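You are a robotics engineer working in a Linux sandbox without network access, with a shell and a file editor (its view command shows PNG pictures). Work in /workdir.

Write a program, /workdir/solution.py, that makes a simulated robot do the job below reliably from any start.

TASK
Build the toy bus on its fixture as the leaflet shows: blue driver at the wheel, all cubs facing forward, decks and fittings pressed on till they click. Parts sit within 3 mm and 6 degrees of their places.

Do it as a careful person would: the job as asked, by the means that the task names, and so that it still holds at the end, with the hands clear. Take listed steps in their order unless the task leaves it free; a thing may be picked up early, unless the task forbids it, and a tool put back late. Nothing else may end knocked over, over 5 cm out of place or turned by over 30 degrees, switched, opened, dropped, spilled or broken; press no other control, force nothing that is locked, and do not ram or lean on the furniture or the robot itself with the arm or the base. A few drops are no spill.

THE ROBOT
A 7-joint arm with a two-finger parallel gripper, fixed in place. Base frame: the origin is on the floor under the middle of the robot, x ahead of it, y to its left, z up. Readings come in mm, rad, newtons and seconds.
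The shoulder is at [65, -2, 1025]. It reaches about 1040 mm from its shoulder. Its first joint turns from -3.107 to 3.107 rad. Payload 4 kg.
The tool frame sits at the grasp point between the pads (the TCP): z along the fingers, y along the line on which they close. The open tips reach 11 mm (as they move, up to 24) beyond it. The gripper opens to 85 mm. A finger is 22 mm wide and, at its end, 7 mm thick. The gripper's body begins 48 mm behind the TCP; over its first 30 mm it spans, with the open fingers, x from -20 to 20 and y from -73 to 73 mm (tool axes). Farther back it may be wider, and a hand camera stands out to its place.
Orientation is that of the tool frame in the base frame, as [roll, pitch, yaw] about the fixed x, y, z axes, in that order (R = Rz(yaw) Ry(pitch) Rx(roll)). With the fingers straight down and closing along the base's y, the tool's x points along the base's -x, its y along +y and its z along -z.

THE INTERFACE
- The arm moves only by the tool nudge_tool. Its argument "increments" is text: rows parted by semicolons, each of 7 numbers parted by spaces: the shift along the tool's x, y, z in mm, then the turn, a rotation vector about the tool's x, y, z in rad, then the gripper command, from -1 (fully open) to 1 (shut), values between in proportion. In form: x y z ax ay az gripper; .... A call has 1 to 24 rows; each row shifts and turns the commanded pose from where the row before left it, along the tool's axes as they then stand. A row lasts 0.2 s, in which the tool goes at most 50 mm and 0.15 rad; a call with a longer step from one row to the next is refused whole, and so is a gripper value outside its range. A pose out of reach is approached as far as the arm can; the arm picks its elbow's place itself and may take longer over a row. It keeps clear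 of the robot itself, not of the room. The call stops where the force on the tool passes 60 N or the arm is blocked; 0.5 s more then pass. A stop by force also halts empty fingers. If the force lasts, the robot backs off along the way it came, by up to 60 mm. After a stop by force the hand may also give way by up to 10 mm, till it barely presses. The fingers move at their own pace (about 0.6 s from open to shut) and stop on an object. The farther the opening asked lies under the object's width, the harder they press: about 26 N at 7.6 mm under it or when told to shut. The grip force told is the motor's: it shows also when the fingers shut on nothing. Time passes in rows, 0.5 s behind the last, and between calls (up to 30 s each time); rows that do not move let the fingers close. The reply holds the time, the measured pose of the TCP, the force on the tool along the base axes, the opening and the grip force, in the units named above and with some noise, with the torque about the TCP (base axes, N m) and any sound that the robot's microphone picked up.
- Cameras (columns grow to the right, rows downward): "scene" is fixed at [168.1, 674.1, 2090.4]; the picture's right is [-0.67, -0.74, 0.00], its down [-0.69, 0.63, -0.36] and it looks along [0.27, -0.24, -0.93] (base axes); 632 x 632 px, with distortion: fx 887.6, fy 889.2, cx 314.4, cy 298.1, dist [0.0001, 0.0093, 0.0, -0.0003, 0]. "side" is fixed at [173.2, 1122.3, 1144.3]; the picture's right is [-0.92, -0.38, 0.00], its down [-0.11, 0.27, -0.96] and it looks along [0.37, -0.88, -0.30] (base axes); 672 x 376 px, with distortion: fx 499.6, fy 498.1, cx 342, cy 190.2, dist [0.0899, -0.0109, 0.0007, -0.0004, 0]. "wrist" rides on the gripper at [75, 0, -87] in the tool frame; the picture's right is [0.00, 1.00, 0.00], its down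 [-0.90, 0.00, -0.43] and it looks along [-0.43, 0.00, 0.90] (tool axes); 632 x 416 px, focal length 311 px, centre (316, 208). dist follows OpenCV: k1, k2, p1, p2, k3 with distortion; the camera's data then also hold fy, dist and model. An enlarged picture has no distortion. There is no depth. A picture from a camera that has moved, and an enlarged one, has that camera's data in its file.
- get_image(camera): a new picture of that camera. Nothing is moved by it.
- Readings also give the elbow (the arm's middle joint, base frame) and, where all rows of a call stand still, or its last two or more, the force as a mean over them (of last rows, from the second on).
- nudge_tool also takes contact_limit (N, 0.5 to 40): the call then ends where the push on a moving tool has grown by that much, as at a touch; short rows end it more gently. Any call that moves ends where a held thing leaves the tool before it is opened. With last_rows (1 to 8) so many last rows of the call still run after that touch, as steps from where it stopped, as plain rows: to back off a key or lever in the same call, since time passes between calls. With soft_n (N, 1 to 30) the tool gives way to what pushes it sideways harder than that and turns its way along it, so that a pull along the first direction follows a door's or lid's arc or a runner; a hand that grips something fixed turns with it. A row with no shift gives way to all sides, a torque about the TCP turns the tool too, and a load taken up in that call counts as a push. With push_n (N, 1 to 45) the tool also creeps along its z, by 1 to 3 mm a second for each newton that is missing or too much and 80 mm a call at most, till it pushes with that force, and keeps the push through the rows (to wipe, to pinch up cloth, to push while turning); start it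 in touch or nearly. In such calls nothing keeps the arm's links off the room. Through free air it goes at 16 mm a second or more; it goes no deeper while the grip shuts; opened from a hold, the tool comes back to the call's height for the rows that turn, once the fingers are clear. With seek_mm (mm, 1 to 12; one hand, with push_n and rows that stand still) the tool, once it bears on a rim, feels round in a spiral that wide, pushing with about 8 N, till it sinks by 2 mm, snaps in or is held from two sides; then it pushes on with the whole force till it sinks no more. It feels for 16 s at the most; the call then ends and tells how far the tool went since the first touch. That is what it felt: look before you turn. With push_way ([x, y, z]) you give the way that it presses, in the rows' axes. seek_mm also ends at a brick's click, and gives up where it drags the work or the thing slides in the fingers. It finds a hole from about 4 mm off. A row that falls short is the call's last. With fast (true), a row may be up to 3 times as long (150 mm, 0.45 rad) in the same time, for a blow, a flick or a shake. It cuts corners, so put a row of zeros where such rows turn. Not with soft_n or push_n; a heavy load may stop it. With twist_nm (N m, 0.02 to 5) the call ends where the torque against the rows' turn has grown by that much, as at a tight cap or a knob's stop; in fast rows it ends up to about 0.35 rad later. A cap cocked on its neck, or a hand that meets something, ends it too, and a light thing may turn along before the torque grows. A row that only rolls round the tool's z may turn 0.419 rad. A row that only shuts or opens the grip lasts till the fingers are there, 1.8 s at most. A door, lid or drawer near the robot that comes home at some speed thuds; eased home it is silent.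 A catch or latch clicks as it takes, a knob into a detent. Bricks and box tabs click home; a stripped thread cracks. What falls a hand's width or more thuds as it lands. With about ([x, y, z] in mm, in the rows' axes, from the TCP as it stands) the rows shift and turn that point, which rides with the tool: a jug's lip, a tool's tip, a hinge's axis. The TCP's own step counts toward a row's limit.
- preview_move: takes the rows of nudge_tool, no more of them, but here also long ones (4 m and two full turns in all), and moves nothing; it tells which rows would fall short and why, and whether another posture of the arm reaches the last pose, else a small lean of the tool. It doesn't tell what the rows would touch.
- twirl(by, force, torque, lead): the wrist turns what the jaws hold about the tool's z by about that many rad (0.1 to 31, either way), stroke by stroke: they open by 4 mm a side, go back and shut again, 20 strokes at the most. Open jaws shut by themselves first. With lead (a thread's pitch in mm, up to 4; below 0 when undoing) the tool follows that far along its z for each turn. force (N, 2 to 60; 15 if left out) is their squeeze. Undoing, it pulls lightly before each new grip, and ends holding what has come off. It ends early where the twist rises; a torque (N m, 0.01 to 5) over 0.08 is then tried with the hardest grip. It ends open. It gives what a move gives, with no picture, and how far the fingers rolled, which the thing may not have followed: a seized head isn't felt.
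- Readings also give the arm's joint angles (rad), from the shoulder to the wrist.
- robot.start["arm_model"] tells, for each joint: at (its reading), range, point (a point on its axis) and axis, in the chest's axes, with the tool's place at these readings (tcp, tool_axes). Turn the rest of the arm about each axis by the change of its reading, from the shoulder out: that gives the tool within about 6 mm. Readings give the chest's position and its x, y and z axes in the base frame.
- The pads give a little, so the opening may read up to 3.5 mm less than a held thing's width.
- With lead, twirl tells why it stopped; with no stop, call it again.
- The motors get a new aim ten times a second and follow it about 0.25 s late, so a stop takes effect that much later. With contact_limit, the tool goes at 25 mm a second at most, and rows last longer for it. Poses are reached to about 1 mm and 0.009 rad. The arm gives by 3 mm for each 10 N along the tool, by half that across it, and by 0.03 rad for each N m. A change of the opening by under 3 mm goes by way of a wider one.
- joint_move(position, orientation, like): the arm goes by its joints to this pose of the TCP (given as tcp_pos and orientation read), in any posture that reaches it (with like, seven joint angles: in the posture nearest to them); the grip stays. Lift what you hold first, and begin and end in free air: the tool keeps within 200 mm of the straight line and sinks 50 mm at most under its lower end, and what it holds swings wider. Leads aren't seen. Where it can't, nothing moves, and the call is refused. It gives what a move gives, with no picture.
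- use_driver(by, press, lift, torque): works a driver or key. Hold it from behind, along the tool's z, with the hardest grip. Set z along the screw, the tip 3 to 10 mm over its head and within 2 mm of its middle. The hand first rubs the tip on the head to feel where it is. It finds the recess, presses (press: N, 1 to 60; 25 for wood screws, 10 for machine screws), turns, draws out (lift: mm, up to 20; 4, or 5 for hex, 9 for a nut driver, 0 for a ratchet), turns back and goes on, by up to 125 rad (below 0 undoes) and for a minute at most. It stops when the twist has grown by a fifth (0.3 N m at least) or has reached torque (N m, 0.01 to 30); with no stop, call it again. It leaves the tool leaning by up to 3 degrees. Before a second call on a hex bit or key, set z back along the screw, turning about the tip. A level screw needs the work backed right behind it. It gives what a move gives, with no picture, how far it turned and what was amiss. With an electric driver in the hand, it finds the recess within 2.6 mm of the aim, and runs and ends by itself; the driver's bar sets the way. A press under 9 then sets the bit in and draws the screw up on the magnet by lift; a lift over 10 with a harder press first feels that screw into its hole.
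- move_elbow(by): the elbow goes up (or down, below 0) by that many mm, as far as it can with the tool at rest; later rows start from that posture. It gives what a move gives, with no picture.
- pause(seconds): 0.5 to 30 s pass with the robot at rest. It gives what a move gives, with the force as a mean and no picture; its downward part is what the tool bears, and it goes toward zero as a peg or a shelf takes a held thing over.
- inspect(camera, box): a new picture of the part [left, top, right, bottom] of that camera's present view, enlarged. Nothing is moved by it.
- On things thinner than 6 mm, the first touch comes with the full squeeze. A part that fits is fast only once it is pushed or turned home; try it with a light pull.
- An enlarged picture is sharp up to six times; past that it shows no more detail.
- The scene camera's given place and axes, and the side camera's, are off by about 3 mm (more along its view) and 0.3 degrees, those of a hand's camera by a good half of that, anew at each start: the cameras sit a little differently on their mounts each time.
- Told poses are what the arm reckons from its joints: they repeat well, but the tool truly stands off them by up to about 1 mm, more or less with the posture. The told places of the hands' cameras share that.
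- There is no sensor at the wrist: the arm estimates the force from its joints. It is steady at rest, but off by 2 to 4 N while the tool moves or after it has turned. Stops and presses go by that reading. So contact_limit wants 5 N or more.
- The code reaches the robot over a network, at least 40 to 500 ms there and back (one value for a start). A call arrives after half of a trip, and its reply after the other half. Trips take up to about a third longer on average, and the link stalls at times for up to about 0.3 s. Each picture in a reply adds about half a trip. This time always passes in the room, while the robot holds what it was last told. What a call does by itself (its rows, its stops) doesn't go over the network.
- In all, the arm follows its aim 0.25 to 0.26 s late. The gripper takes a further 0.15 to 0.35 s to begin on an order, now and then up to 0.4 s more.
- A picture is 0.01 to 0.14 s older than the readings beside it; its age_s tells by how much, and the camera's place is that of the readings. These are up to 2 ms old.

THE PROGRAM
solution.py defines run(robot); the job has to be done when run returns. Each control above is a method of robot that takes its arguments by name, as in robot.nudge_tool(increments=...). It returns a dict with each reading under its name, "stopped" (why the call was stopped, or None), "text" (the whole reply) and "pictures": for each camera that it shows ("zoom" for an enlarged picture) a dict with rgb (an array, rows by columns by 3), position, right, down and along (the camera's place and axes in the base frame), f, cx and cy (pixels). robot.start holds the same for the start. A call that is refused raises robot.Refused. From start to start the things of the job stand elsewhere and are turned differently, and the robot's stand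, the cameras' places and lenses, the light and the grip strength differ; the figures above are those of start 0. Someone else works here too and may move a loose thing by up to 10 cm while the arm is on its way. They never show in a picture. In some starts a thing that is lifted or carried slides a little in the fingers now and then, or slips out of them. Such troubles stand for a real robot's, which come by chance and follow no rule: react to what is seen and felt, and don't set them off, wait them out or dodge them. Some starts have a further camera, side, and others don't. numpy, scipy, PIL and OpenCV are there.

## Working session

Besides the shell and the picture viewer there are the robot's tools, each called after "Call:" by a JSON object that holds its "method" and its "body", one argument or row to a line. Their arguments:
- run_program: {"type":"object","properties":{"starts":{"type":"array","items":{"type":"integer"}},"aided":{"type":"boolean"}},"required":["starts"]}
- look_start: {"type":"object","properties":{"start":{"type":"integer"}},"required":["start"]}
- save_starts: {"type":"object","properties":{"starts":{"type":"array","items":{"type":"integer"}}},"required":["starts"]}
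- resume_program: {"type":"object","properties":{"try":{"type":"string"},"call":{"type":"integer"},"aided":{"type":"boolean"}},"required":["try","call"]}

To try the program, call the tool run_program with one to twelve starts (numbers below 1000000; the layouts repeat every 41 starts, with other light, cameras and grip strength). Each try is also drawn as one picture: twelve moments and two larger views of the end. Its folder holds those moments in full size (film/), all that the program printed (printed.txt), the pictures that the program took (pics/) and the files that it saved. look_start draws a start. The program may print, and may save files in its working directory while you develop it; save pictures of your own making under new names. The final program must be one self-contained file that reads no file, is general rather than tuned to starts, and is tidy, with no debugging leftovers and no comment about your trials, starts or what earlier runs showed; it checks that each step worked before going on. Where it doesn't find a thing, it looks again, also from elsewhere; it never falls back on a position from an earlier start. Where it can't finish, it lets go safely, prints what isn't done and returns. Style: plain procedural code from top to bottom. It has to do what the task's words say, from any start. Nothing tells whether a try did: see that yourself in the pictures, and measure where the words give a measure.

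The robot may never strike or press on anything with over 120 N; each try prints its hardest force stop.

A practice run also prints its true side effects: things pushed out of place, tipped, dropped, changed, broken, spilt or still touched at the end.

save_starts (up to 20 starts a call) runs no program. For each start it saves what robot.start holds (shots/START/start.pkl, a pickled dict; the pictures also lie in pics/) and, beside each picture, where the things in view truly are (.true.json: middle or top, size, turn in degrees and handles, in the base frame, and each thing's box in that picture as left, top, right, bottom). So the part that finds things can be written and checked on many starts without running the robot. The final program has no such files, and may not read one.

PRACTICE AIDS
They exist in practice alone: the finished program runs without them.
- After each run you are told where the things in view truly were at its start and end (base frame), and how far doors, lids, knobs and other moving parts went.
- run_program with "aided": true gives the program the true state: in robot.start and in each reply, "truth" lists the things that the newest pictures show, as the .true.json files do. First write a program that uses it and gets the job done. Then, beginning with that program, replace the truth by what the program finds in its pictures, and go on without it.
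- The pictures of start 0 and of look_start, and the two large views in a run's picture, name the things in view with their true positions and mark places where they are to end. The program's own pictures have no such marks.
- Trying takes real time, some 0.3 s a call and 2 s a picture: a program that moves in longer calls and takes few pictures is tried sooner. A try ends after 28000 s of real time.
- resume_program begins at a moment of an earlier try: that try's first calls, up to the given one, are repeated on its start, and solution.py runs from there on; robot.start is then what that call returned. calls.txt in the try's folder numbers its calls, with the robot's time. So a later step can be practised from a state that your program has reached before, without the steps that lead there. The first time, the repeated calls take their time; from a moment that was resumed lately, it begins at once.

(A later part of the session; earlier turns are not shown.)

```bash
cd /workdir && cat src/30_fit.py src/40_arm.py dev/e2.py dev/mk.sh dev/k.py dev/sheet.py
```

```text
# ---------------------------------------------------------------- fitting shapes to pictures

def project(view, points):
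    p = apply(inverse(view["pose"]), points)
    return p[..., :2] / np.maximum(p[..., 2:], 1e-3) * view["f"] + view["centre"]


def on_level(view, pixels, z):
    """Where the rays through these pixels meet the height z."""
    flat = (np.asarray(pixels, float) - view["centre"]) / view["f"]
    rays = np.concatenate([flat, np.ones_like(flat[..., :1])], -1) @ view["pose"][:3, :3].T
    eye = view["pose"][:3, 3]
    return eye + rays * (z - eye[2]) / rays[..., 2:]


def inside(view, pixels, border=2):
    rows, columns = view["rgb"].shape[:2]
    return ((pixels >= border) & (pixels <= [columns - 1 - border, rows - 1 - border])).all(-1)


def sample(image, pixels):
    pixels = np.ascontiguousarray(pixels, np.float32)
    return cv2.remap(image, pixels, None, cv2.INTER_LINEAR, borderMode=cv2.BORDER_REPLICATE)


def slopes(view):
    """The picture's gradients of brightness and of two colour differences, and the level of their noise."""
    if "slopes" not in view:
        log = np.log(cv2.GaussianBlur(view["rgb"].astype(np.float32), (0, 0), 1.1) + 25)
        mixed = log @ np.array([[1 / 3, 1, 0.5], [1 / 3, -1, 0.5], [1 / 3, 0, -1]], np.float32)
        gx, gy = cv2.Scharr(mixed, -1, 1, 0) / 32, cv2.Scharr(mixed, -1, 0, 1) / 32
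        view["slopes"] = gx, gy, 0.004 + 2 * np.median(np.linalg.norm(gx[::3, ::3], axis=2))
    return view["slopes"]


def edge_peaks(view, pixels, normals, reach):
    """Offsets (pixels along the normals) and strengths (0 to 1) of the picture's edges near these points."""
    gx, gy, noise = slopes(view)
    steps = np.arange(-reach - 1, reach + 2)
    line = pixels[:, None] + steps[:, None] * normals[:, None]
    nx, ny = normals[:, None, :1], normals[:, None, 1:]
    sx, sy = sample(gx, line), sample(gy, line)
    across = np.linalg.norm(sx * nx + sy * ny, axis=2)
    lengthwise = np.linalg.norm(sy * nx - sx * ny, axis=2)
    left, mid, right = across[:, :-2], across[:, 1:-1], across[:, 2:]
    clean = np.maximum(mid - 1.5 * lengthwise[:, 1:-1], 0)
    strength = clean ** 2 / (clean ** 2 + noise ** 2) * clean ** 0.15 / 0.05 ** 0.15
    strength *= (mid >= left) & (mid > right) & inside(view, line[:, 1:-1])
    shift = 0.5 * (left - right) / np.minimum(left - 2 * mid + right, -1e-9)
    return steps[1:-1] + np.clip(shift, -0.5, 0.5), np.minimum(strength, 1.0)


def trace(shape, T, view, others=(), count=400):
    """The shape's visible edge points: base frame places, pixels, normals in the picture, and their source."""
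    eye = view["pose"][:3, 3]
    pairs, part = edge_samples(shape, apply(inverse(T), eye), count)
    a, b = apply(T, shape["corners"][pairs.T])
    points = a + (b - a) * part[:, None]
    pixels = project(view, points)
    normals = unit(project(view, points + 0.1 * unit(b - a)) - pixels) @ np.array([[0, 1], [-1, 0]])
    keep = inside(view, pixels, 4)
    keep[keep] = ~hidden(points[keep], eye, [(shape, T), *others, *view["blockers"]])
    return points[keep], pixels[keep], normals[keep], (pairs[keep], part[keep])


def sensitivity(view, points, normals, frame):
    """Pixels that edge points move along their normals for each mm and degree that they move in the frame."""
    base, local = project(view, points), apply(inverse(frame), points)
    moved = [project(view, apply(frame @ twist(step), local)) for step in np.eye(6) * 0.01]
    return np.stack([((m - base) * normals).sum(1) / 0.01 for m in moved], 1)


def pixels_per_mm(view, point):
    return view["f"] / np.linalg.norm(point - view["pose"][:3, 3])


def pivot(shape, T, axes):
    return pose(apply(T, shape["middle"]), turn=axes)


def search(shape, T, views, span, others=(), axes=np.eye(3)):
    """The pose within the span (six half ranges, mm and degrees along the axes) that covers most edges."""
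    span, frame = np.array(span, float), pivot(shape, T, axes)
    traced = []
    for view in views:
        points, pixels, normals, _ = trace(shape, T, view, others, 260)
        if len(points) > 10:
            traced.append((view, pixels, normals, sensitivity(view, points, normals, frame),
                           pixels_per_mm(view, frame[:3, 3])))
    if not traced:
        return T
    effect = np.max([np.percentile(np.abs(J), 85, axis=0) / scale for *_, J, scale in traced], 0) * span
    pitch = 0.3
    while np.prod(2 * np.ceil(effect / pitch) + 1) > 25000:
        pitch *= 1.1
    ranges = [np.linspace(-s, s, 2 * int(np.ceil(e / pitch)) + 1) for s, e in zip(span, effect)]
    steps = np.stack(np.meshgrid(*ranges), -1).reshape(-1, 6).astype(np.float32)
    score = np.zeros(len(steps))
    for view, pixels, normals, J, scale in traced:
        reach = int((np.abs(J) @ span).max()) + 2
        _, strength = edge_peaks(view, pixels, normals, reach)
        width = max(1.0, 0.7 * pitch * scale)
        near = strength.copy()
        for k in range(1, min(int(2.5 * width) + 1, reach)):
            fade = np.exp(-0.5 * (k / width) ** 2)
            near[:, k:] = np.maximum(near[:, k:], fade * strength[:, :-k])
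            near[:, :-k] = np.maximum(near[:, :-k], fade * strength[:, k:])
        index = (steps @ J.T.astype(np.float32) + (reach + 0.5)).astype(np.int32)
        index += np.arange(len(J), dtype=np.int32) * near.shape[1]
        score += near.astype(np.float32).ravel()[index].sum(1)
    score *= 1 - 0.03 * (steps ** 2 / np.maximum(span, 1e-6) ** 2).mean(1)
    return frame @ twist(steps[score.argmax()].astype(float)) @ inverse(frame) @ T


def match(view, pixels, normals, width):
    """For each point, the offset of the best edge within about the width, and how well it agrees (0 to 1)."""
    offsets, strength = edge_peaks(view, pixels, normals, int(3 * width) + 1)
    weight = strength * np.exp(-0.5 * (offsets / width) ** 2)
    rows, best = np.arange(len(pixels)), weight.argmax(1)
    return offsets[rows, best], weight[rows, best]


def refine(shape, T, views, slack, others=(), axes=np.eye(3), widths=(0.8, 0.5, 0.35, 0.25, 0.2, 0.2)):
    """The pose pulled onto the nearest edges, and its agreement. Slack is the doubt in each freedom."""
    slack, total, agreement = np.maximum(slack, 1e-4), np.zeros(6), 0.0
    for width in widths:
        frame = pivot(shape, T, axes)
        normal, target, weights = np.diag(1 / slack ** 2), -total / slack ** 2, []
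        for view in views:
            points, pixels, normals, _ = trace(shape, T, view, others)
            if len(points) < 10:
                continue
            scale = pixels_per_mm(view, frame[:3, 3])
            offset, weight = match(view, pixels, normals, max(width * scale, 1.0))
            J = sensitivity(view, points, normals, frame) / scale
            normal = normal + 2 * J.T @ (J * weight[:, None])
            target = target + 2 * J.T @ (weight * offset / scale)
            weights.append(weight)
        if not weights:
            return T, 0.0
        step = np.linalg.solve(normal, target)
        total += step
        T = frame @ twist(step) @ inverse(frame) @ T
        agreement = np.concatenate(weights).mean()
    return T, agreement


# ---------------------------------------------------------------- the arm and the hand camera

CAMERA = pose((75, 0, -87), turn=np.array([[0, 1, 0], [-0.9023, 0, -0.431], [-0.431, 0, 0.9023]]).T)
STATE = {}


def aim(place, heading, lean=(0, 0, 0)):
    """The tool pointing down with its x (the camera's side) along the heading, leant by a rotation vector."""
    turn = Rotation.from_rotvec(lean, degrees=True) * Rotation.from_euler("xz", [180, heading], degrees=True)
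    return pose(place, turn=turn.as_matrix())


def heading_and_lean(T):
    axis = np.cross([0, 0, -1], T[:3, 2])
    lean = unit(axis) * np.degrees(np.arctan2(np.linalg.norm(axis), -T[2, 2]))
    return yaw_of(Rotation.from_rotvec(-lean, degrees=True).as_matrix() @ T[:3, :3]), lean


def wrist_of(T):
    """The wrist's place as seen from the shoulder."""
    return T[:3, 3] - STATE["hand_length"] * T[:3, 2] - STATE["shoulder"]


def bearing(v):
    return np.degrees(np.arctan2(v[1], v[0]))


def roll_of(T):
    """About where the last joint stands for this tool pose."""
    return wrap(heading_and_lean(T)[0] - bearing(wrist_of(T)))


def note(reply):
    STATE["tool"] = pose(reply["tcp_pos"], turn=Rotation.from_euler("xyz", reply["orientation"]).as_matrix())
    STATE["reply"], STATE["width"] = reply, reply["gripper_width"]
    return reply


def send(steps, **options):
    """Runs rows of six numbers (mm and degrees in the tool's axes) with the present grip order."""
    for first in range(0, len(steps), 24):
        rows, aimed = [], STATE["aimed"]
        for step in steps[first:first + 24]:
            rows.append(" ".join("%.5f" % v for v in [*step[:3], *np.radians(step[3:]), STATE["grip"]]))
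            aimed = aimed @ twist(step)
        reply = note(STATE["robot"].nudge_tool(increments="; ".join(rows), **options))
        # The arm doesn't tell its commanded pose: it is reckoned here and drawn toward the readings.
        off = untwist(inverse(aimed) @ STATE["tool"])
        astray = reply["stopped"] or np.abs(off).max() > 2.5
        STATE["aimed"] = aimed @ twist(off * (1.0 if astray else 0.25))
        if reply["stopped"]:
            break
    return reply


def steps_through(goals, stride):
    """Rows from the present pose through the goals, turning the way that the last joint allows."""
    steps, here = [], STATE["aimed"]
    last_joint = np.degrees(STATE["reply"]["joint angles"][6])
    heading = bearing(wrist_of(here)) + last_joint + wrap(roll_of(here) - last_joint)
    for goal in goals:
        start, lean = here[:3, 3], heading_and_lean(here)[1]
        shift, tilt = goal[:3, 3] - start, heading_and_lean(goal)[1] - lean
        turn = bearing(wrist_of(goal)) + roll_of(goal) - heading
        n = int(max(np.linalg.norm(shift) / stride, np.hypot(turn, np.linalg.norm(tilt)) / 8)) + 1
        for t in np.arange(1, n + 1) / n:
            there = aim(start + t * shift, heading + t * turn, lean + t * tilt)
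            steps.append(untwist(inverse(here) @ there))
            here = there
        heading += turn
    return steps


def move(*goals, stride=45.0, **options):
    return send(steps_through(goals, stride) + [np.zeros(6)], **options)


def set_grip(width):
    STATE["grip"] = float(np.clip(1 - width / 42.5, -1, 1))
    return send([np.zeros(6)])


def tip_reach(width):
    """How far the fingertips stand beyond the TCP at this opening."""
    return np.sqrt(57.15 ** 2 - (width / 2 - 6) ** 2) - 32.9


def make_view(picture, mount=np.eye(4)):
    axes = np.stack([picture["right"], picture["down"], picture["along"]], 1)
    told = pose(picture["position"], turn=Rotation.from_matrix(axes).as_matrix())
    return dict(rgb=picture["rgb"], told=told, pose=told @ mount, f=picture["f"],
                centre=np.array([picture["cx"], picture["cy"]]) - 0.5, blockers=[])


def enlarge(camera, whole, points, margin, mount):
    """An enlarged picture of the part of a camera's whole view that holds these points."""
    size = np.array(whole["rgb"].shape[1::-1], float)
    pixels = project(whole, points)
    low, high = np.clip(pixels.min(0), 0, size), np.clip(pixels.max(0), 0, size)
    room = 2 * margin * pixels_per_mm(whole, points.mean(0))
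    span = size * np.clip(((high - low + room) / size).max(), 1 / 6, 1)
    corner = np.clip((low + high - span) / 2, 0, size - span)
    reply = STATE["robot"].inspect(camera=camera, box=[int(round(v)) for v in [*corner, *(corner + span)]])
    return make_view(reply["pictures"]["zoom"], mount)


def hand_view(points, margin=6.0):
    whole = dict(STATE["wrist"], pose=STATE["tool"] @ CAMERA @ STATE["mount"])
    view = enlarge("wrist", whole, np.atleast_2d(points), margin, STATE["mount"])
    view["tool"] = view["told"] @ inverse(CAMERA)
    return view


def begin(robot):
    model = robot.start["arm_model"]
    points = np.array(model["point"])
    STATE.clear()
    STATE.update(robot=robot, grip=-1.0, mount=np.eye(4), wrist=make_view(robot.start["pictures"]["wrist"]),
                 shoulder=points[1] + robot.start["chest position"],
                 hand_length=np.linalg.norm(model["tcp"] - points[5]))
    note(robot.start)
    STATE["aimed"] = STATE["tool"]


import pickle
def run(robot):
    begin(robot); out={'start':{k:v for k,v in robot.start.items()}}
    h=STATE['tool'][2,3]
    for tag,az in (('R',-55),('L',85)):
        P=STATE['shoulder']+level(az)*330+[0,0,10]
        move(aim(STATE['shoulder']+level(20)*380+[0,0,10],20),aim(P,az))
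        out[tag,'reply']={k:v for k,v in STATE['reply'].items() if k not in('pictures',)}
        out[tag,'whole']=robot.get_image(camera='scene')['pictures']['scene']
        if tag=='R':
          for i in range(3):
            for j in range(3):
                out[tag,i,j]=robot.inspect(camera='scene',box=[i*210,j*210,i*210+212,j*210+212])['pictures']['zoom']
    for y in (450,150,-100):
        az=bearing([330,y]); P=STATE['shoulder']+level(az)*480+[0,0,-40]
        move(aim(P,az,unit(np.cross([0,0,-1],level(az)))*25))
        out['w',y]=robot.inspect(camera='wrist',box=[116,0,516,263])['pictures']['zoom']
    pickle.dump(out,open('e2.pkl','wb'))
#!/bin/bash
# usage: mk.sh extra.py  -> solution.py from src + extra
cd /workdir; cat src/*.py > solution.py; for f in "$@"; do cat $f >> solution.py; done; python3 -m py_compile solution.py
import numpy as np, cv2, pickle, sys, time
from scipy.spatial import ConvexHull
from scipy.spatial.transform import Rotation
sys.path.insert(0,'/workdir/dev')
from sheet import sheet
np.set_printoptions(precision=2,suppress=True,linewidth=160)
for f in ['10_geom','30_fit']: exec(open(f'/workdir/src/{f}.py').read())
def mkview(p,E=np.eye(4)):
    R=np.stack([p['right'],p['down'],p['along']],1); U,_,Vt=np.linalg.svd(R)
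    told=pose(p['position'],turn=U@Vt)
    return dict(rgb=p['rgb'],told=told,pose=told@E,f=p['f'],centre=np.array([p['cx'],p['cy']])-0.5,blockers=[])
def overlay(shape,T,v,others=(),img=None,n=900):
    im=(v['rgb'] if img is None else img).copy()
    pts,px,nr,_=trace(shape,T,v,others,n)
    if len(px)==0: return im
    off,w=match(v,px,nr,1.5)
    for (a,b),ww in zip(px,w):
        if 0<=round(b)<im.shape[0] and 0<=round(a)<im.shape[1]: cv2.circle(im,(int(a*16),int(b*16)),10,(0,255,0) if ww>0.4 else (255,255,0),-1,cv2.LINE_AA,4)
    return im
def bundle(objs,E,widths,fitE=True,prior=1.0):
    """objs: dicts with fn, P, free, T, views, slack"""
    for width in widths:
        cols=6; rows=[]
        for o in objs:
            o['c0']=cols; cols+=6+len(o['free'])
        N=np.zeros((cols,cols)); b=np.zeros(cols)
        N[np.arange(6),np.arange(6)]=1/np.array([3,3,3,.3,.3,.3])**2 if fitE else 1e12
        for o in objs:
            so,ma=o['fn'](o['P']); sh=build(so,ma); o['shape']=sh
            V=[]
            for k in o['free']:
                P=dict(o['P']); P[k]+=0.01; so,ma=o['fn'](P)
                V.append(np.vstack([p for _,p in so]+[p for p,_ in ma]))
            T=o['T']; fr=pivot(sh,T,np.eye(3)); o['fr']=fr; o['w']=[]
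            c0=o['c0']; idx=np.r_[0:6,c0:c0+6+len(V)]
            N[idx[6:],idx[6:]]+=1/np.r_[np.maximum(o['slack'],1e-5),np.full(len(V),prior)]**2
            for v in o['views']:
                v['pose']=v['told']@E
                pts,px,nr,(pairs,part)=trace(sh,T,v,(),700)
                if len(px)<10: continue
                sc=pixels_per_mm(v,fr[:3,3])
                off,w=match(v,px,nr,max(1.0,width*sc))
                J=[-sensitivity(v,pts,nr,v['pose']),sensitivity(v,pts,nr,fr)]
                for Vk in V:
                    a,bb=apply(T,Vk[pairs.T]); q=project(v,a+(bb-a)*part[:,None])
                    J.append((((q-px)*nr).sum(1)/0.01)[:,None])
                J=np.hstack(J)/sc
                N[np.ix_(idx,idx)]+=J.T@(J*w[:,None]); b[idx]+=J.T@(w*off/sc); o['w'].append(w.mean())
        d=np.linalg.solve(N,b)
        E=E@twist(d[:6])
        for o in objs:
            c0=o['c0']; o['T']=o['fr']@twist(d[c0:c0+6])@inverse(o['fr'])@o['T']
            for i,k in enumerate(o['free']): o['P'][k]+=d[c0+6+i]
    for o in objs:
        for v in o['views']: v['pose']=v['told']@E
        print(o['name'],o['T'][:3,3],'%.2f'%yaw_of(o['T']),np.array(o['w']),' '.join('%s=%.2f'%(k,o['P'][k]) for k in o['free']))
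    print('E',untwist(E).round(3).tolist())
    return E
import numpy as np, cv2
def sheet(items,out,cols=3,scale=1):
    ims=[cv2.resize(im[:,:,::-1].copy(),None,fx=scale,fy=scale,interpolation=cv2.INTER_AREA if scale<1 else cv2.INTER_CUBIC) for _,im in items]
    H=max(i.shape[0] for i in ims)+2; W=max(i.shape[1] for i in ims)+2
    rows=(len(ims)+cols-1)//cols
    M=np.zeros((rows*H,cols*W,3),np.uint8)
    for i,((k,_),im) in enumerate(zip(items,ims)):
        cv2.putText(im,str(k),(5,15),0,0.5,(0,255,255))
        M[i//cols*H:i//cols*H+im.shape[0],i%cols*W:i%cols*W+im.shape[1]]=im
    cv2.imwrite(out,M)
```

Call:
{"method": "run_program", "body": {
  "starts": [0,1,2,3,4,5,6,7,8,9],
  "aided": true
}}

```text
start 0: the program ran to its end; ended at 24 s after 20 calls; force stops 0; side effects: none; picture: runs/007_start0/film.png
truly, at the start (base frame, mm): bus chassis middle [405.0, 492.0, 750.0], turned 6.0 degrees; ballast weight middle [682.0, 319.0, 746.0], turned -64.0 degrees; wheel set middle [465.0, 36.0, 763.0], turned -90.0 degrees; wheel set middle [465.0, -26.0, 763.0], turned -90.0 degrees; windscreen middle [452.0, 191.0, 755.0], turned 34.0 degrees; blue driver cub middle [620.0, 297.0, 761.0], turned -51.0 degrees; green passenger cub middle [612.0, 226.0, 761.0], turned -91.0 degrees; green passenger cub middle [573.0, 118.0, 761.0], turned -173.0 degrees; orange passenger cub middle [701.0, 116.0, 761.0], turned -74.0 degrees; orange passenger cub middle [721.0, 42.0, 761.0], turned 133.0 degrees; orange passenger cub middle [654.0, 42.0, 761.0], turned 61.0 degrees; lower deck middle [570.0, 526.0, 759.0], turned -91.0 degrees; steering wheel middle [574.0, 360.0, 748.0], turned -70.0 degrees; deck pillar middle [484.0, 322.0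, 765.0], turned 44.0 degrees; deck pillar middle [689.0, 238.0, 765.0], turned -13.0 degrees; deck pillar middle [702.0, 196.0, 765.0], turned 116.0 degrees
truly, at the end (base frame, mm): bus chassis middle [405.0, 492.0, 750.0], turned 6.0 degrees; ballast weight middle [682.0, 319.0, 746.0], turned -64.0 degrees; wheel set middle [465.0, 36.0, 763.0], turned -90.0 degrees; wheel set middle [465.0, -26.0, 763.0], turned -90.0 degrees; windscreen middle [452.0, 191.0, 755.0], turned 34.0 degrees; blue driver cub middle [620.0, 297.0, 761.0], turned -51.0 degrees; green passenger cub middle [612.0, 226.0, 761.0], turned -91.0 degrees; green passenger cub middle [573.0, 118.0, 761.0], turned -173.0 degrees; orange passenger cub middle [701.0, 116.0, 761.0], turned -74.0 degrees; orange passenger cub middle [721.0, 42.0, 761.0], turned 133.0 degrees; orange passenger cub middle [654.0, 42.0, 761.0], turned 61.0 degrees; lower deck middle [570.0, 526.0, 759.0], turned -91.0 degrees; steering wheel middle [574.0, 360.0, 748.0], turned -70.0 degrees; deck pillar middle [484.0, 322.0, 765.0], turned 44.0 degrees; deck pillar middle [689.0, 238.0, 765.0], turned -13.0 degrees; deck pillar middle [702.0, 196.0, 765.0], turned 116.0 degrees

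start 1: the program ran to its end; ended at 26 s after 20 calls; force stops 0; side effects: none; picture: runs/007_start1/film.png
truly, at the start (base frame, mm): bus chassis middle [334.0, 550.0, 750.0], turned 27.0 degrees; ballast weight middle [327.0, 144.0, 746.0], turned -53.0 degrees; wheel set middle [415.0, 36.0, 763.0], turned -90.0 degrees; wheel set middle [415.0, -26.0, 763.0], turned -90.0 degrees; windscreen middle [547.0, 592.0, 755.0], turned -57.0 degrees; blue driver cub middle [580.0, 329.0, 761.0], turned -105.0 degrees; green passenger cub middle [613.0, 246.0, 761.0], turned -13.0 degrees; green passenger cub middle [641.0, 148.0, 761.0], turned -35.0 degrees; orange passenger cub middle [580.0, 168.0, 761.0], turned -166.0 degrees; orange passenger cub middle [541.0, 46.0, 761.0], turned 163.0 degrees; orange passenger cub middle [595.0, -25.0, 761.0], turned 180.0 degrees; lower deck middle [468.0, 458.0, 759.0], turned -93.0 degrees; steering wheel middle [327.0, 328.0, 748.0], turned -62.0 degrees; deck pillar middle [358.0, 199.0, 765.0], turned -114.0 degrees; deck pillar middle [632.0, -110.0, 765.0], turned 166.0 degrees; deck pillar middle [489.0, -67.0, 765.0], turned 24.0 degrees
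truly, at the end (base frame, mm): bus chassis middle [334.0, 550.0, 750.0], turned 27.0 degrees; ballast weight middle [327.0, 144.0, 746.0], turned -53.0 degrees; wheel set middle [415.0, 36.0, 763.0], turned -90.0 degrees; wheel set middle [415.0, -26.0, 763.0], turned -90.0 degrees; windscreen middle [547.0, 592.0, 755.0], turned -57.0 degrees; blue driver cub middle [580.0, 329.0, 761.0], turned -105.0 degrees; green passenger cub middle [613.0, 246.0, 761.0], turned -13.0 degrees; green passenger cub middle [641.0, 148.0, 761.0], turned -35.0 degrees; orange passenger cub middle [580.0, 168.0, 761.0], turned -166.0 degrees; orange passenger cub middle [541.0, 46.0, 761.0], turned 163.0 degrees; orange passenger cub middle [595.0, -25.0, 761.0], turned 180.0 degrees; lower deck middle [468.0, 458.0, 759.0], turned -93.0 degrees; steering wheel middle [327.0, 328.0, 748.0], turned -62.0 degrees; deck pillar middle [358.0, 199.0, 765.0], turned -114.0 degrees; deck pillar middle [632.0, -110.0, 765.0], turned 166.0 degrees; deck pillar middle [489.0, -67.0, 765.0], turned 24.0 degrees

start 2: the program ran to its end; ended at 22 s after 20 calls; force stops 0; side effects: none; picture: runs/007_start2/film.png
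truly, at the start (base frame, mm): bus chassis middle [464.0, 397.0, 750.0], turned -91.0 degrees; ballast weight middle [382.0, 355.0, 746.0], turned -22.0 degrees; wheel set middle [465.0, -64.0, 763.0], turned -90.0 degrees; wheel set middle [465.0, -126.0, 763.0], turned -90.0 degrees; windscreen middle [592.0, 267.0, 755.0], turned -32.0 degrees; blue driver cub middle [701.0, 222.0, 761.0], turned -44.0 degrees; green passenger cub middle [673.0, 161.0, 761.0], turned -142.0 degrees; green passenger cub middle [646.0, 69.0, 761.0], turned 156.0 degrees; orange passenger cub middle [730.0, 57.0, 761.0], turned 72.0 degrees; orange passenger cub middle [670.0, -117.0, 761.0], turned -67.0 degrees; orange passenger cub middle [706.0, -39.0, 761.0], turned 6.0 degrees; lower deck middle [538.0, 412.0, 759.0], turned -91.0 degrees; steering wheel middle [411.0, 168.0, 748.0], turned -50.0 degrees; deck pillar middle [501.0, -258.0, 765.0], turned -168.0 degrees; deck pillar middle [665.0, -63.0, 765.0], turned 66.0 degrees; deck pillar middle [475.0, 86.0, 765.0], turned 73.0 degrees
truly, at the end (base frame, mm): bus chassis middle [464.0, 397.0, 750.0], turned -91.0 degrees; ballast weight middle [382.0, 355.0, 746.0], turned -22.0 degrees; wheel set middle [465.0, -64.0, 763.0], turned -90.0 degrees; wheel set middle [465.0, -126.0, 763.0], turned -90.0 degrees; windscreen middle [592.0, 267.0, 755.0], turned -32.0 degrees; blue driver cub middle [701.0, 222.0, 761.0], turned -44.0 degrees; green passenger cub middle [673.0, 161.0, 761.0], turned -142.0 degrees; green passenger cub middle [646.0, 69.0, 761.0], turned 156.0 degrees; orange passenger cub middle [730.0, 57.0, 761.0], turned 72.0 degrees; orange passenger cub middle [670.0, -117.0, 761.0], turned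 -67.0 degrees; orange passenger cub middle [706.0, -39.0, 761.0], turned 6.0 degrees; lower deck middle [538.0, 412.0, 759.0], turned -91.0 degrees; steering wheel middle [411.0, 168.0, 748.0], turned -50.0 degrees; deck pillar middle [501.0, -258.0, 765.0], turned -168.0 degrees; deck pillar middle [665.0, -63.0, 765.0], turned 66.0 degrees; deck pillar middle [475.0, 86.0, 765.0], turned 73.0 degrees

start 3: the program ran to its end; ended at 26 s after 20 calls; force stops 0; side effects: none; picture: runs/007_start3/film.png
truly, at the start (base frame, mm): bus chassis middle [379.0, 356.0, 750.0], turned -99.0 degrees; ballast weight middle [425.0, 129.0, 746.0], turned -54.0 degrees; wheel set middle [465.0, -14.0, 763.0], turned -90.0 degrees; wheel set middle [465.0, -76.0, 763.0], turned -90.0 degrees; windscreen middle [520.0, 338.0, 755.0], turned -20.0 degrees; blue driver cub middle [677.0, 177.0, 761.0], turned -30.0 degrees; green passenger cub middle [630.0, 156.0, 761.0], turned -178.0 degrees; green passenger cub middle [680.0, 128.0, 761.0], turned -80.0 degrees; orange passenger cub middle [629.0, 70.0, 761.0], turned 92.0 degrees; orange passenger cub middle [675.0, -49.0, 761.0], turned -10.0 degrees; orange passenger cub middle [558.0, -27.0, 761.0], turned -180.0 degrees; lower deck middle [522.0, 475.0, 759.0], turned -78.0 degrees; steering wheel middle [491.0, 172.0, 748.0], turned -93.0 degrees; deck pillar middle [627.0, 280.0, 765.0], turned -75.0 degrees; deck pillar middle [605.0, -101.0, 765.0], turned 152.0 degrees; deck pillar middle [477.0, 71.0, 765.0], turned 108.0 degrees
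truly, at the end (base frame, mm): bus chassis middle [379.0, 356.0, 750.0], turned -99.0 degrees; ballast weight middle [425.0, 129.0, 746.0], turned -54.0 degrees; wheel set middle [465.0, -14.0, 763.0], turned -90.0 degrees; wheel set middle [465.0, -76.0, 763.0], turned -90.0 degrees; windscreen middle [520.0, 338.0, 755.0], turned -20.0 degrees; blue driver cub middle [677.0, 177.0, 761.0], turned -30.0 degrees; green passenger cub middle [630.0, 156.0, 761.0], turned -178.0 degrees; green passenger cub middle [680.0, 128.0, 761.0], turned -80.0 degrees; orange passenger cub middle [629.0, 70.0, 761.0], turned 92.0 degrees; orange passenger cub middle [675.0, -49.0, 761.0], turned -10.0 degrees; orange passenger cub middle [558.0, -27.0, 761.0], turned -180.0 degrees; lower deck middle [522.0, 475.0, 759.0], turned -78.0 degrees; steering wheel middle [491.0, 172.0, 748.0], turned -93.0 degrees; deck pillar middle [627.0, 280.0, 765.0], turned -75.0 degrees; deck pillar middle [605.0, -101.0, 765.0], turned 152.0 degrees; deck pillar middle [477.0, 71.0, 765.0], turned 108.0 degrees

start 4: the program ran to its end; ended at 27 s after 20 calls; force stops 0; side effects: none; picture: runs/007_start4/film.png
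truly, at the start (base frame, mm): bus chassis middle [420.0, 609.0, 750.0], turned 72.0 degrees; ballast weight middle [513.0, 467.0, 746.0], turned -57.0 degrees; wheel set middle [515.0, 86.0, 763.0], turned -90.0 degrees; wheel set middle [515.0, 24.0, 763.0], turned -90.0 degrees; windscreen middle [669.0, 159.0, 755.0], turned 171.0 degrees; blue driver cub middle [745.0, 298.0, 761.0], turned 158.0 degrees; green passenger cub middle [691.0, 343.0, 761.0], turned 16.0 degrees; green passenger cub middle [747.0, 349.0, 761.0], turned -112.0 degrees; orange passenger cub middle [671.0, 240.0, 761.0], turned -98.0 degrees; orange passenger cub middle [677.0, 106.0, 761.0], turned 136.0 degrees; orange passenger cub middle [671.0, 49.0, 761.0], turned -163.0 degrees; lower deck middle [619.0, 532.0, 759.0], turned -73.0 degrees; steering wheel middle [458.0, 351.0, 748.0], turned 176.0 degrees; deck pillar middle [515.0, 302.0, 765.0], turned 178.0 degrees; deck pillar middle [460.0, -83.0, 765.0], turned -86.0 degrees; deck pillar middle [649.0, -37.0, 765.0], turned 172.0 degrees
truly, at the end (base frame, mm): bus chassis middle [420.0, 609.0, 750.0], turned 72.0 degrees; ballast weight middle [513.0, 467.0, 746.0], turned -57.0 degrees; wheel set middle [515.0, 86.0, 763.0], turned -90.0 degrees; wheel set middle [515.0, 24.0, 763.0], turned -90.0 degrees; windscreen middle [669.0, 159.0, 755.0], turned 171.0 degrees; blue driver cub middle [745.0, 298.0, 761.0], turned 158.0 degrees; green passenger cub middle [691.0, 343.0, 761.0], turned 16.0 degrees; green passenger cub middle [747.0, 349.0, 761.0], turned -112.0 degrees; orange passenger cub middle [671.0, 240.0, 761.0], turned -98.0 degrees; orange passenger cub middle [677.0, 106.0, 761.0], turned 136.0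 degrees; orange passenger cub middle [671.0, 49.0, 761.0], turned -163.0 degrees; lower deck middle [619.0, 532.0, 759.0], turned -73.0 degrees; steering wheel middle [458.0, 351.0, 748.0], turned 176.0 degrees; deck pillar middle [515.0, 302.0, 765.0], turned 178.0 degrees; deck pillar middle [460.0, -83.0, 765.0], turned -86.0 degrees; deck pillar middle [649.0, -37.0, 765.0], turned 172.0 degrees

start 5: the program ran to its end; ended at 20 s after 20 calls; force stops 0; side effects: none; picture: runs/007_start5/film.png
truly, at the start (base frame, mm): bus chassis middle [516.0, 529.0, 750.0], turned 96.0 degrees; ballast weight middle [440.0, 165.0, 746.0], turned 39.0 degrees; wheel set middle [565.0, 36.0, 763.0], turned -90.0 degrees; wheel set middle [565.0, -26.0, 763.0], turned -90.0 degrees; windscreen middle [832.0, 263.0, 755.0], turned -100.0 degrees; blue driver cub middle [725.0, 305.0, 761.0], turned -157.0 degrees; green passenger cub middle [831.0, 214.0, 761.0], turned -103.0 degrees; green passenger cub middle [749.0, 214.0, 761.0], turned 93.0 degrees; orange passenger cub middle [759.0, 171.0, 761.0], turned -14.0 degrees; orange passenger cub middle [706.0, -4.0, 761.0], turned -83.0 degrees; orange passenger cub middle [726.0, 112.0, 761.0], turned 94.0 degrees; lower deck middle [646.0, 509.0, 759.0], turned -92.0 degrees; steering wheel middle [608.0, 367.0, 748.0], turned 135.0 degrees; deck pillar middle [642.0, 7.0, 765.0], turned 129.0 degrees; deck pillar middle [770.0, 71.0, 765.0], turned -16.0 degrees; deck pillar middle [473.0, -34.0, 765.0], turned 131.0 degrees
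truly, at the end (base frame, mm): bus chassis middle [516.0, 529.0, 750.0], turned 96.0 degrees; ballast weight middle [440.0, 165.0, 746.0], turned 39.0 degrees; wheel set middle [565.0, 36.0, 763.0], turned -90.0 degrees; wheel set middle [565.0, -26.0, 763.0], turned -90.0 degrees; windscreen middle [832.0, 263.0, 755.0], turned -100.0 degrees; blue driver cub middle [725.0, 305.0, 761.0], turned -157.0 degrees; green passenger cub middle [831.0, 214.0, 761.0], turned -103.0 degrees; green passenger cub middle [749.0, 214.0, 761.0], turned 93.0 degrees; orange passenger cub middle [759.0, 171.0, 761.0], turned -14.0 degrees; orange passenger cub middle [706.0, -4.0, 761.0], turned -83.0 degrees; orange passenger cub middle [726.0, 112.0, 761.0], turned 94.0 degrees; lower deck middle [646.0, 509.0, 759.0], turned -92.0 degrees; steering wheel middle [608.0, 367.0, 748.0], turned 135.0 degrees; deck pillar middle [642.0, 7.0, 765.0], turned 129.0 degrees; deck pillar middle [770.0, 71.0, 765.0], turned -16.0 degrees; deck pillar middle [473.0, -34.0, 765.0], turned 131.0 degrees

start 6: the program ran to its end; ended at 25 s after 20 calls; force stops 0; side effects: none; picture: runs/007_start6/film.png
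truly, at the start (base frame, mm): bus chassis middle [441.0, 459.0, 750.0], turned 5.0 degrees; ballast weight middle [684.0, 396.0, 746.0], turned 77.0 degrees; wheel set middle [515.0, 36.0, 763.0], turned -90.0 degrees; wheel set middle [515.0, -26.0, 763.0], turned -90.0 degrees; windscreen middle [780.0, 310.0, 755.0], turned 156.0 degrees; blue driver cub middle [705.0, 332.0, 761.0], turned 77.0 degrees; green passenger cub middle [681.0, 171.0, 761.0], turned -75.0 degrees; green passenger cub middle [748.0, 157.0, 761.0], turned -62.0 degrees; orange passenger cub middle [707.0, 46.0, 761.0], turned 22.0 degrees; orange passenger cub middle [675.0, -1.0, 761.0], turned -176.0 degrees; orange passenger cub middle [768.0, 1.0, 761.0], turned -66.0 degrees; lower deck middle [584.0, 513.0, 759.0], turned -91.0 degrees; steering wheel middle [452.0, 281.0, 748.0], turned -165.0 degrees; deck pillar middle [716.0, -17.0, 765.0], turned -57.0 degrees; deck pillar middle [678.0, 126.0, 765.0], turned -82.0 degrees; deck pillar middle [710.0, 287.0, 765.0], turned 90.0 degrees
truly, at the end (base frame, mm): bus chassis middle [441.0, 459.0, 750.0], turned 5.0 degrees; ballast weight middle [684.0, 396.0, 746.0], turned 77.0 degrees; wheel set middle [515.0, 36.0, 763.0], turned -90.0 degrees; wheel set middle [515.0, -26.0, 763.0], turned -90.0 degrees; windscreen middle [780.0, 310.0, 755.0], turned 156.0 degrees; blue driver cub middle [705.0, 332.0, 761.0], turned 77.0 degrees; green passenger cub middle [681.0, 171.0, 761.0], turned -75.0 degrees; green passenger cub middle [748.0, 157.0, 761.0], turned -62.0 degrees; orange passenger cub middle [707.0, 46.0, 761.0], turned 22.0 degrees; orange passenger cub middle [675.0, -1.0, 761.0], turned -176.0 degrees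; orange passenger cub middle [768.0, 1.0, 761.0], turned -66.0 degrees; lower deck middle [584.0, 513.0, 759.0], turned -91.0 degrees; steering wheel middle [452.0, 281.0, 748.0], turned -165.0 degrees; deck pillar middle [716.0, -17.0, 765.0], turned -57.0 degrees; deck pillar middle [678.0, 126.0, 765.0], turned -82.0 degrees; deck pillar middle [710.0, 287.0, 765.0], turned 90.0 degrees

start 7: the program ran to its end; ended at 22 s after 20 calls; force stops 0; side effects: none; picture: runs/007_start7/film.png
truly, at the start (base frame, mm): bus chassis middle [363.0, 346.0, 750.0], turned 88.0 degrees; ballast weight middle [358.0, 115.0, 746.0], turned -156.0 degrees; wheel set middle [365.0, -64.0, 763.0], turned -90.0 degrees; wheel set middle [365.0, -126.0, 763.0], turned -90.0 degrees; windscreen middle [549.0, 226.0, 755.0], turned -57.0 degrees; blue driver cub middle [466.0, 297.0, 761.0], turned 96.0 degrees; green passenger cub middle [526.0, 167.0, 761.0], turned -174.0 degrees; green passenger cub middle [521.0, 35.0, 761.0], turned -57.0 degrees; orange passenger cub middle [576.0, 87.0, 761.0], turned -74.0 degrees; orange passenger cub middle [443.0, -53.0, 761.0], turned 69.0 degrees; orange passenger cub middle [589.0, -99.0, 761.0], turned 16.0 degrees; lower deck middle [453.0, 430.0, 759.0], turned -98.0 degrees; steering wheel middle [339.0, 207.0, 748.0], turned 141.0 degrees; deck pillar middle [569.0, 140.0, 765.0], turned -41.0 degrees; deck pillar middle [232.0, 23.0, 765.0], turned -130.0 degrees; deck pillar middle [324.0, -199.0, 765.0], turned -71.0 degrees
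truly, at the end (base frame, mm): bus chassis middle [363.0, 346.0, 750.0], turned 88.0 degrees; ballast weight middle [358.0, 115.0, 746.0], turned -156.0 degrees; wheel set middle [365.0, -64.0, 763.0], turned -90.0 degrees; wheel set middle [365.0, -126.0, 763.0], turned -90.0 degrees; windscreen middle [549.0, 226.0, 755.0], turned -57.0 degrees; blue driver cub middle [466.0, 297.0, 761.0], turned 96.0 degrees; green passenger cub middle [526.0, 167.0, 761.0], turned -174.0 degrees; green passenger cub middle [521.0, 35.0, 761.0], turned -57.0 degrees; orange passenger cub middle [576.0, 87.0, 761.0], turned -74.0 degrees; orange passenger cub middle [443.0, -53.0, 761.0], turned 69.0 degrees; orange passenger cub middle [589.0, -99.0, 761.0], turned 16.0 degrees; lower deck middle [453.0, 430.0, 759.0], turned -98.0 degrees; steering wheel middle [339.0, 207.0, 748.0], turned 141.0 degrees; deck pillar middle [569.0, 140.0, 765.0], turned -41.0 degrees; deck pillar middle [232.0, 23.0, 765.0], turned -130.0 degrees; deck pillar middle [324.0, -199.0, 765.0], turned -71.0 degrees

start 8: the program ran to its end; ended at 25 s after 20 calls; force stops 0; side effects: none; picture: runs/007_start8/film.png
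truly, at the start (base frame, mm): bus chassis middle [447.0, 438.0, 750.0], turned 103.0 degrees; ballast weight middle [704.0, 289.0, 746.0], turned -63.0 degrees; wheel set middle [465.0, 36.0, 763.0], turned -90.0 degrees; wheel set middle [465.0, -26.0, 763.0], turned -90.0 degrees; windscreen middle [370.0, 345.0, 755.0], turned -8.0 degrees; blue driver cub middle [624.0, 286.0, 761.0], turned 169.0 degrees; green passenger cub middle [695.0, 200.0, 761.0], turned -82.0 degrees; green passenger cub middle [690.0, 122.0, 761.0], turned 136.0 degrees; orange passenger cub middle [506.0, 104.0, 761.0], turned 142.0 degrees; orange passenger cub middle [682.0, 54.0, 761.0], turned -50.0 degrees; orange passenger cub middle [713.0, -60.0, 761.0], turned 25.0 degrees; lower deck middle [577.0, 462.0, 759.0], turned -100.0 degrees; steering wheel middle [467.0, 172.0, 748.0], turned 15.0 degrees; deck pillar middle [398.0, 230.0, 765.0], turned -136.0 degrees; deck pillar middle [517.0, -103.0, 765.0], turned 9.0 degrees; deck pillar middle [546.0, 46.0, 765.0], turned 143.0 degrees
truly, at the end (base frame, mm): bus chassis middle [447.0, 438.0, 750.0], turned 103.0 degrees; ballast weight middle [704.0, 289.0, 746.0], turned -63.0 degrees; wheel set middle [465.0, 36.0, 763.0], turned -90.0 degrees; wheel set middle [465.0, -26.0, 763.0], turned -90.0 degrees; windscreen middle [370.0, 345.0, 755.0], turned -8.0 degrees; blue driver cub middle [624.0, 286.0, 761.0], turned 169.0 degrees; green passenger cub middle [695.0, 200.0, 761.0], turned -82.0 degrees; green passenger cub middle [690.0, 122.0, 761.0], turned 136.0 degrees; orange passenger cub middle [506.0, 104.0, 761.0], turned 142.0 degrees; orange passenger cub middle [682.0, 54.0, 761.0], turned -50.0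 degrees; orange passenger cub middle [713.0, -60.0, 761.0], turned 25.0 degrees; lower deck middle [577.0, 462.0, 759.0], turned -100.0 degrees; steering wheel middle [467.0, 172.0, 748.0], turned 15.0 degrees; deck pillar middle [398.0, 230.0, 765.0], turned -136.0 degrees; deck pillar middle [517.0, -103.0, 765.0], turned 9.0 degrees; deck pillar middle [546.0, 46.0, 765.0], turned 143.0 degrees

start 9: the program ran to its end; ended at 27 s after 20 calls; force stops 0; side effects: none; picture: runs/007_start9/film.png
truly, at the start (base frame, mm): bus chassis middle [309.0, 326.0, 750.0], turned -109.0 degrees; ballast weight middle [600.0, 437.0, 746.0], turned 174.0 degrees; wheel set middle [415.0, 136.0, 763.0], turned -90.0 degrees; wheel set middle [415.0, 74.0, 763.0], turned -90.0 degrees; windscreen middle [426.0, 530.0, 755.0], turned 68.0 degrees; blue driver cub middle [660.0, 476.0, 761.0], turned 62.0 degrees; green passenger cub middle [638.0, 331.0, 761.0], turned 166.0 degrees; green passenger cub middle [592.0, 250.0, 761.0], turned 72.0 degrees; orange passenger cub middle [596.0, 161.0, 761.0], turned -100.0 degrees; orange passenger cub middle [545.0, 82.0, 761.0], turned 88.0 degrees; orange passenger cub middle [675.0, 28.0, 761.0], turned -72.0 degrees; lower deck middle [498.0, 594.0, 759.0], turned -96.0 degrees; steering wheel middle [432.0, 373.0, 748.0], turned -86.0 degrees; deck pillar middle [695.0, 128.0, 765.0], turned 113.0 degrees; deck pillar middle [399.0, 243.0, 765.0], turned 40.0 degrees; deck pillar middle [347.0, -11.0, 765.0], turned 147.0 degrees
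truly, at the end (base frame, mm): bus chassis middle [309.0, 326.0, 750.0], turned -109.0 degrees; ballast weight middle [600.0, 437.0, 746.0], turned 174.0 degrees; wheel set middle [415.0, 136.0, 763.0], turned -90.0 degrees; wheel set middle [415.0, 74.0, 763.0], turned -90.0 degrees; windscreen middle [426.0, 530.0, 755.0], turned 68.0 degrees; blue driver cub middle [660.0, 476.0, 761.0], turned 62.0 degrees; green passenger cub middle [638.0, 331.0, 761.0], turned 166.0 degrees; green passenger cub middle [592.0, 250.0, 761.0], turned 72.0 degrees; orange passenger cub middle [596.0, 161.0, 761.0], turned -100.0 degrees; orange passenger cub middle [545.0, 82.0, 761.0], turned 88.0 degrees; orange passenger cub middle [675.0, 28.0, 761.0], turned -72.0 degrees; lower deck middle [498.0, 594.0, 759.0], turned -96.0 degrees; steering wheel middle [432.0, 373.0, 748.0], turned -86.0 degrees; deck pillar middle [695.0, 128.0, 765.0], turned 113.0 degrees; deck pillar middle [399.0, 243.0, 765.0], turned 40.0 degrees; deck pillar middle [347.0, -11.0, 765.0], turned 147.0 degrees
```

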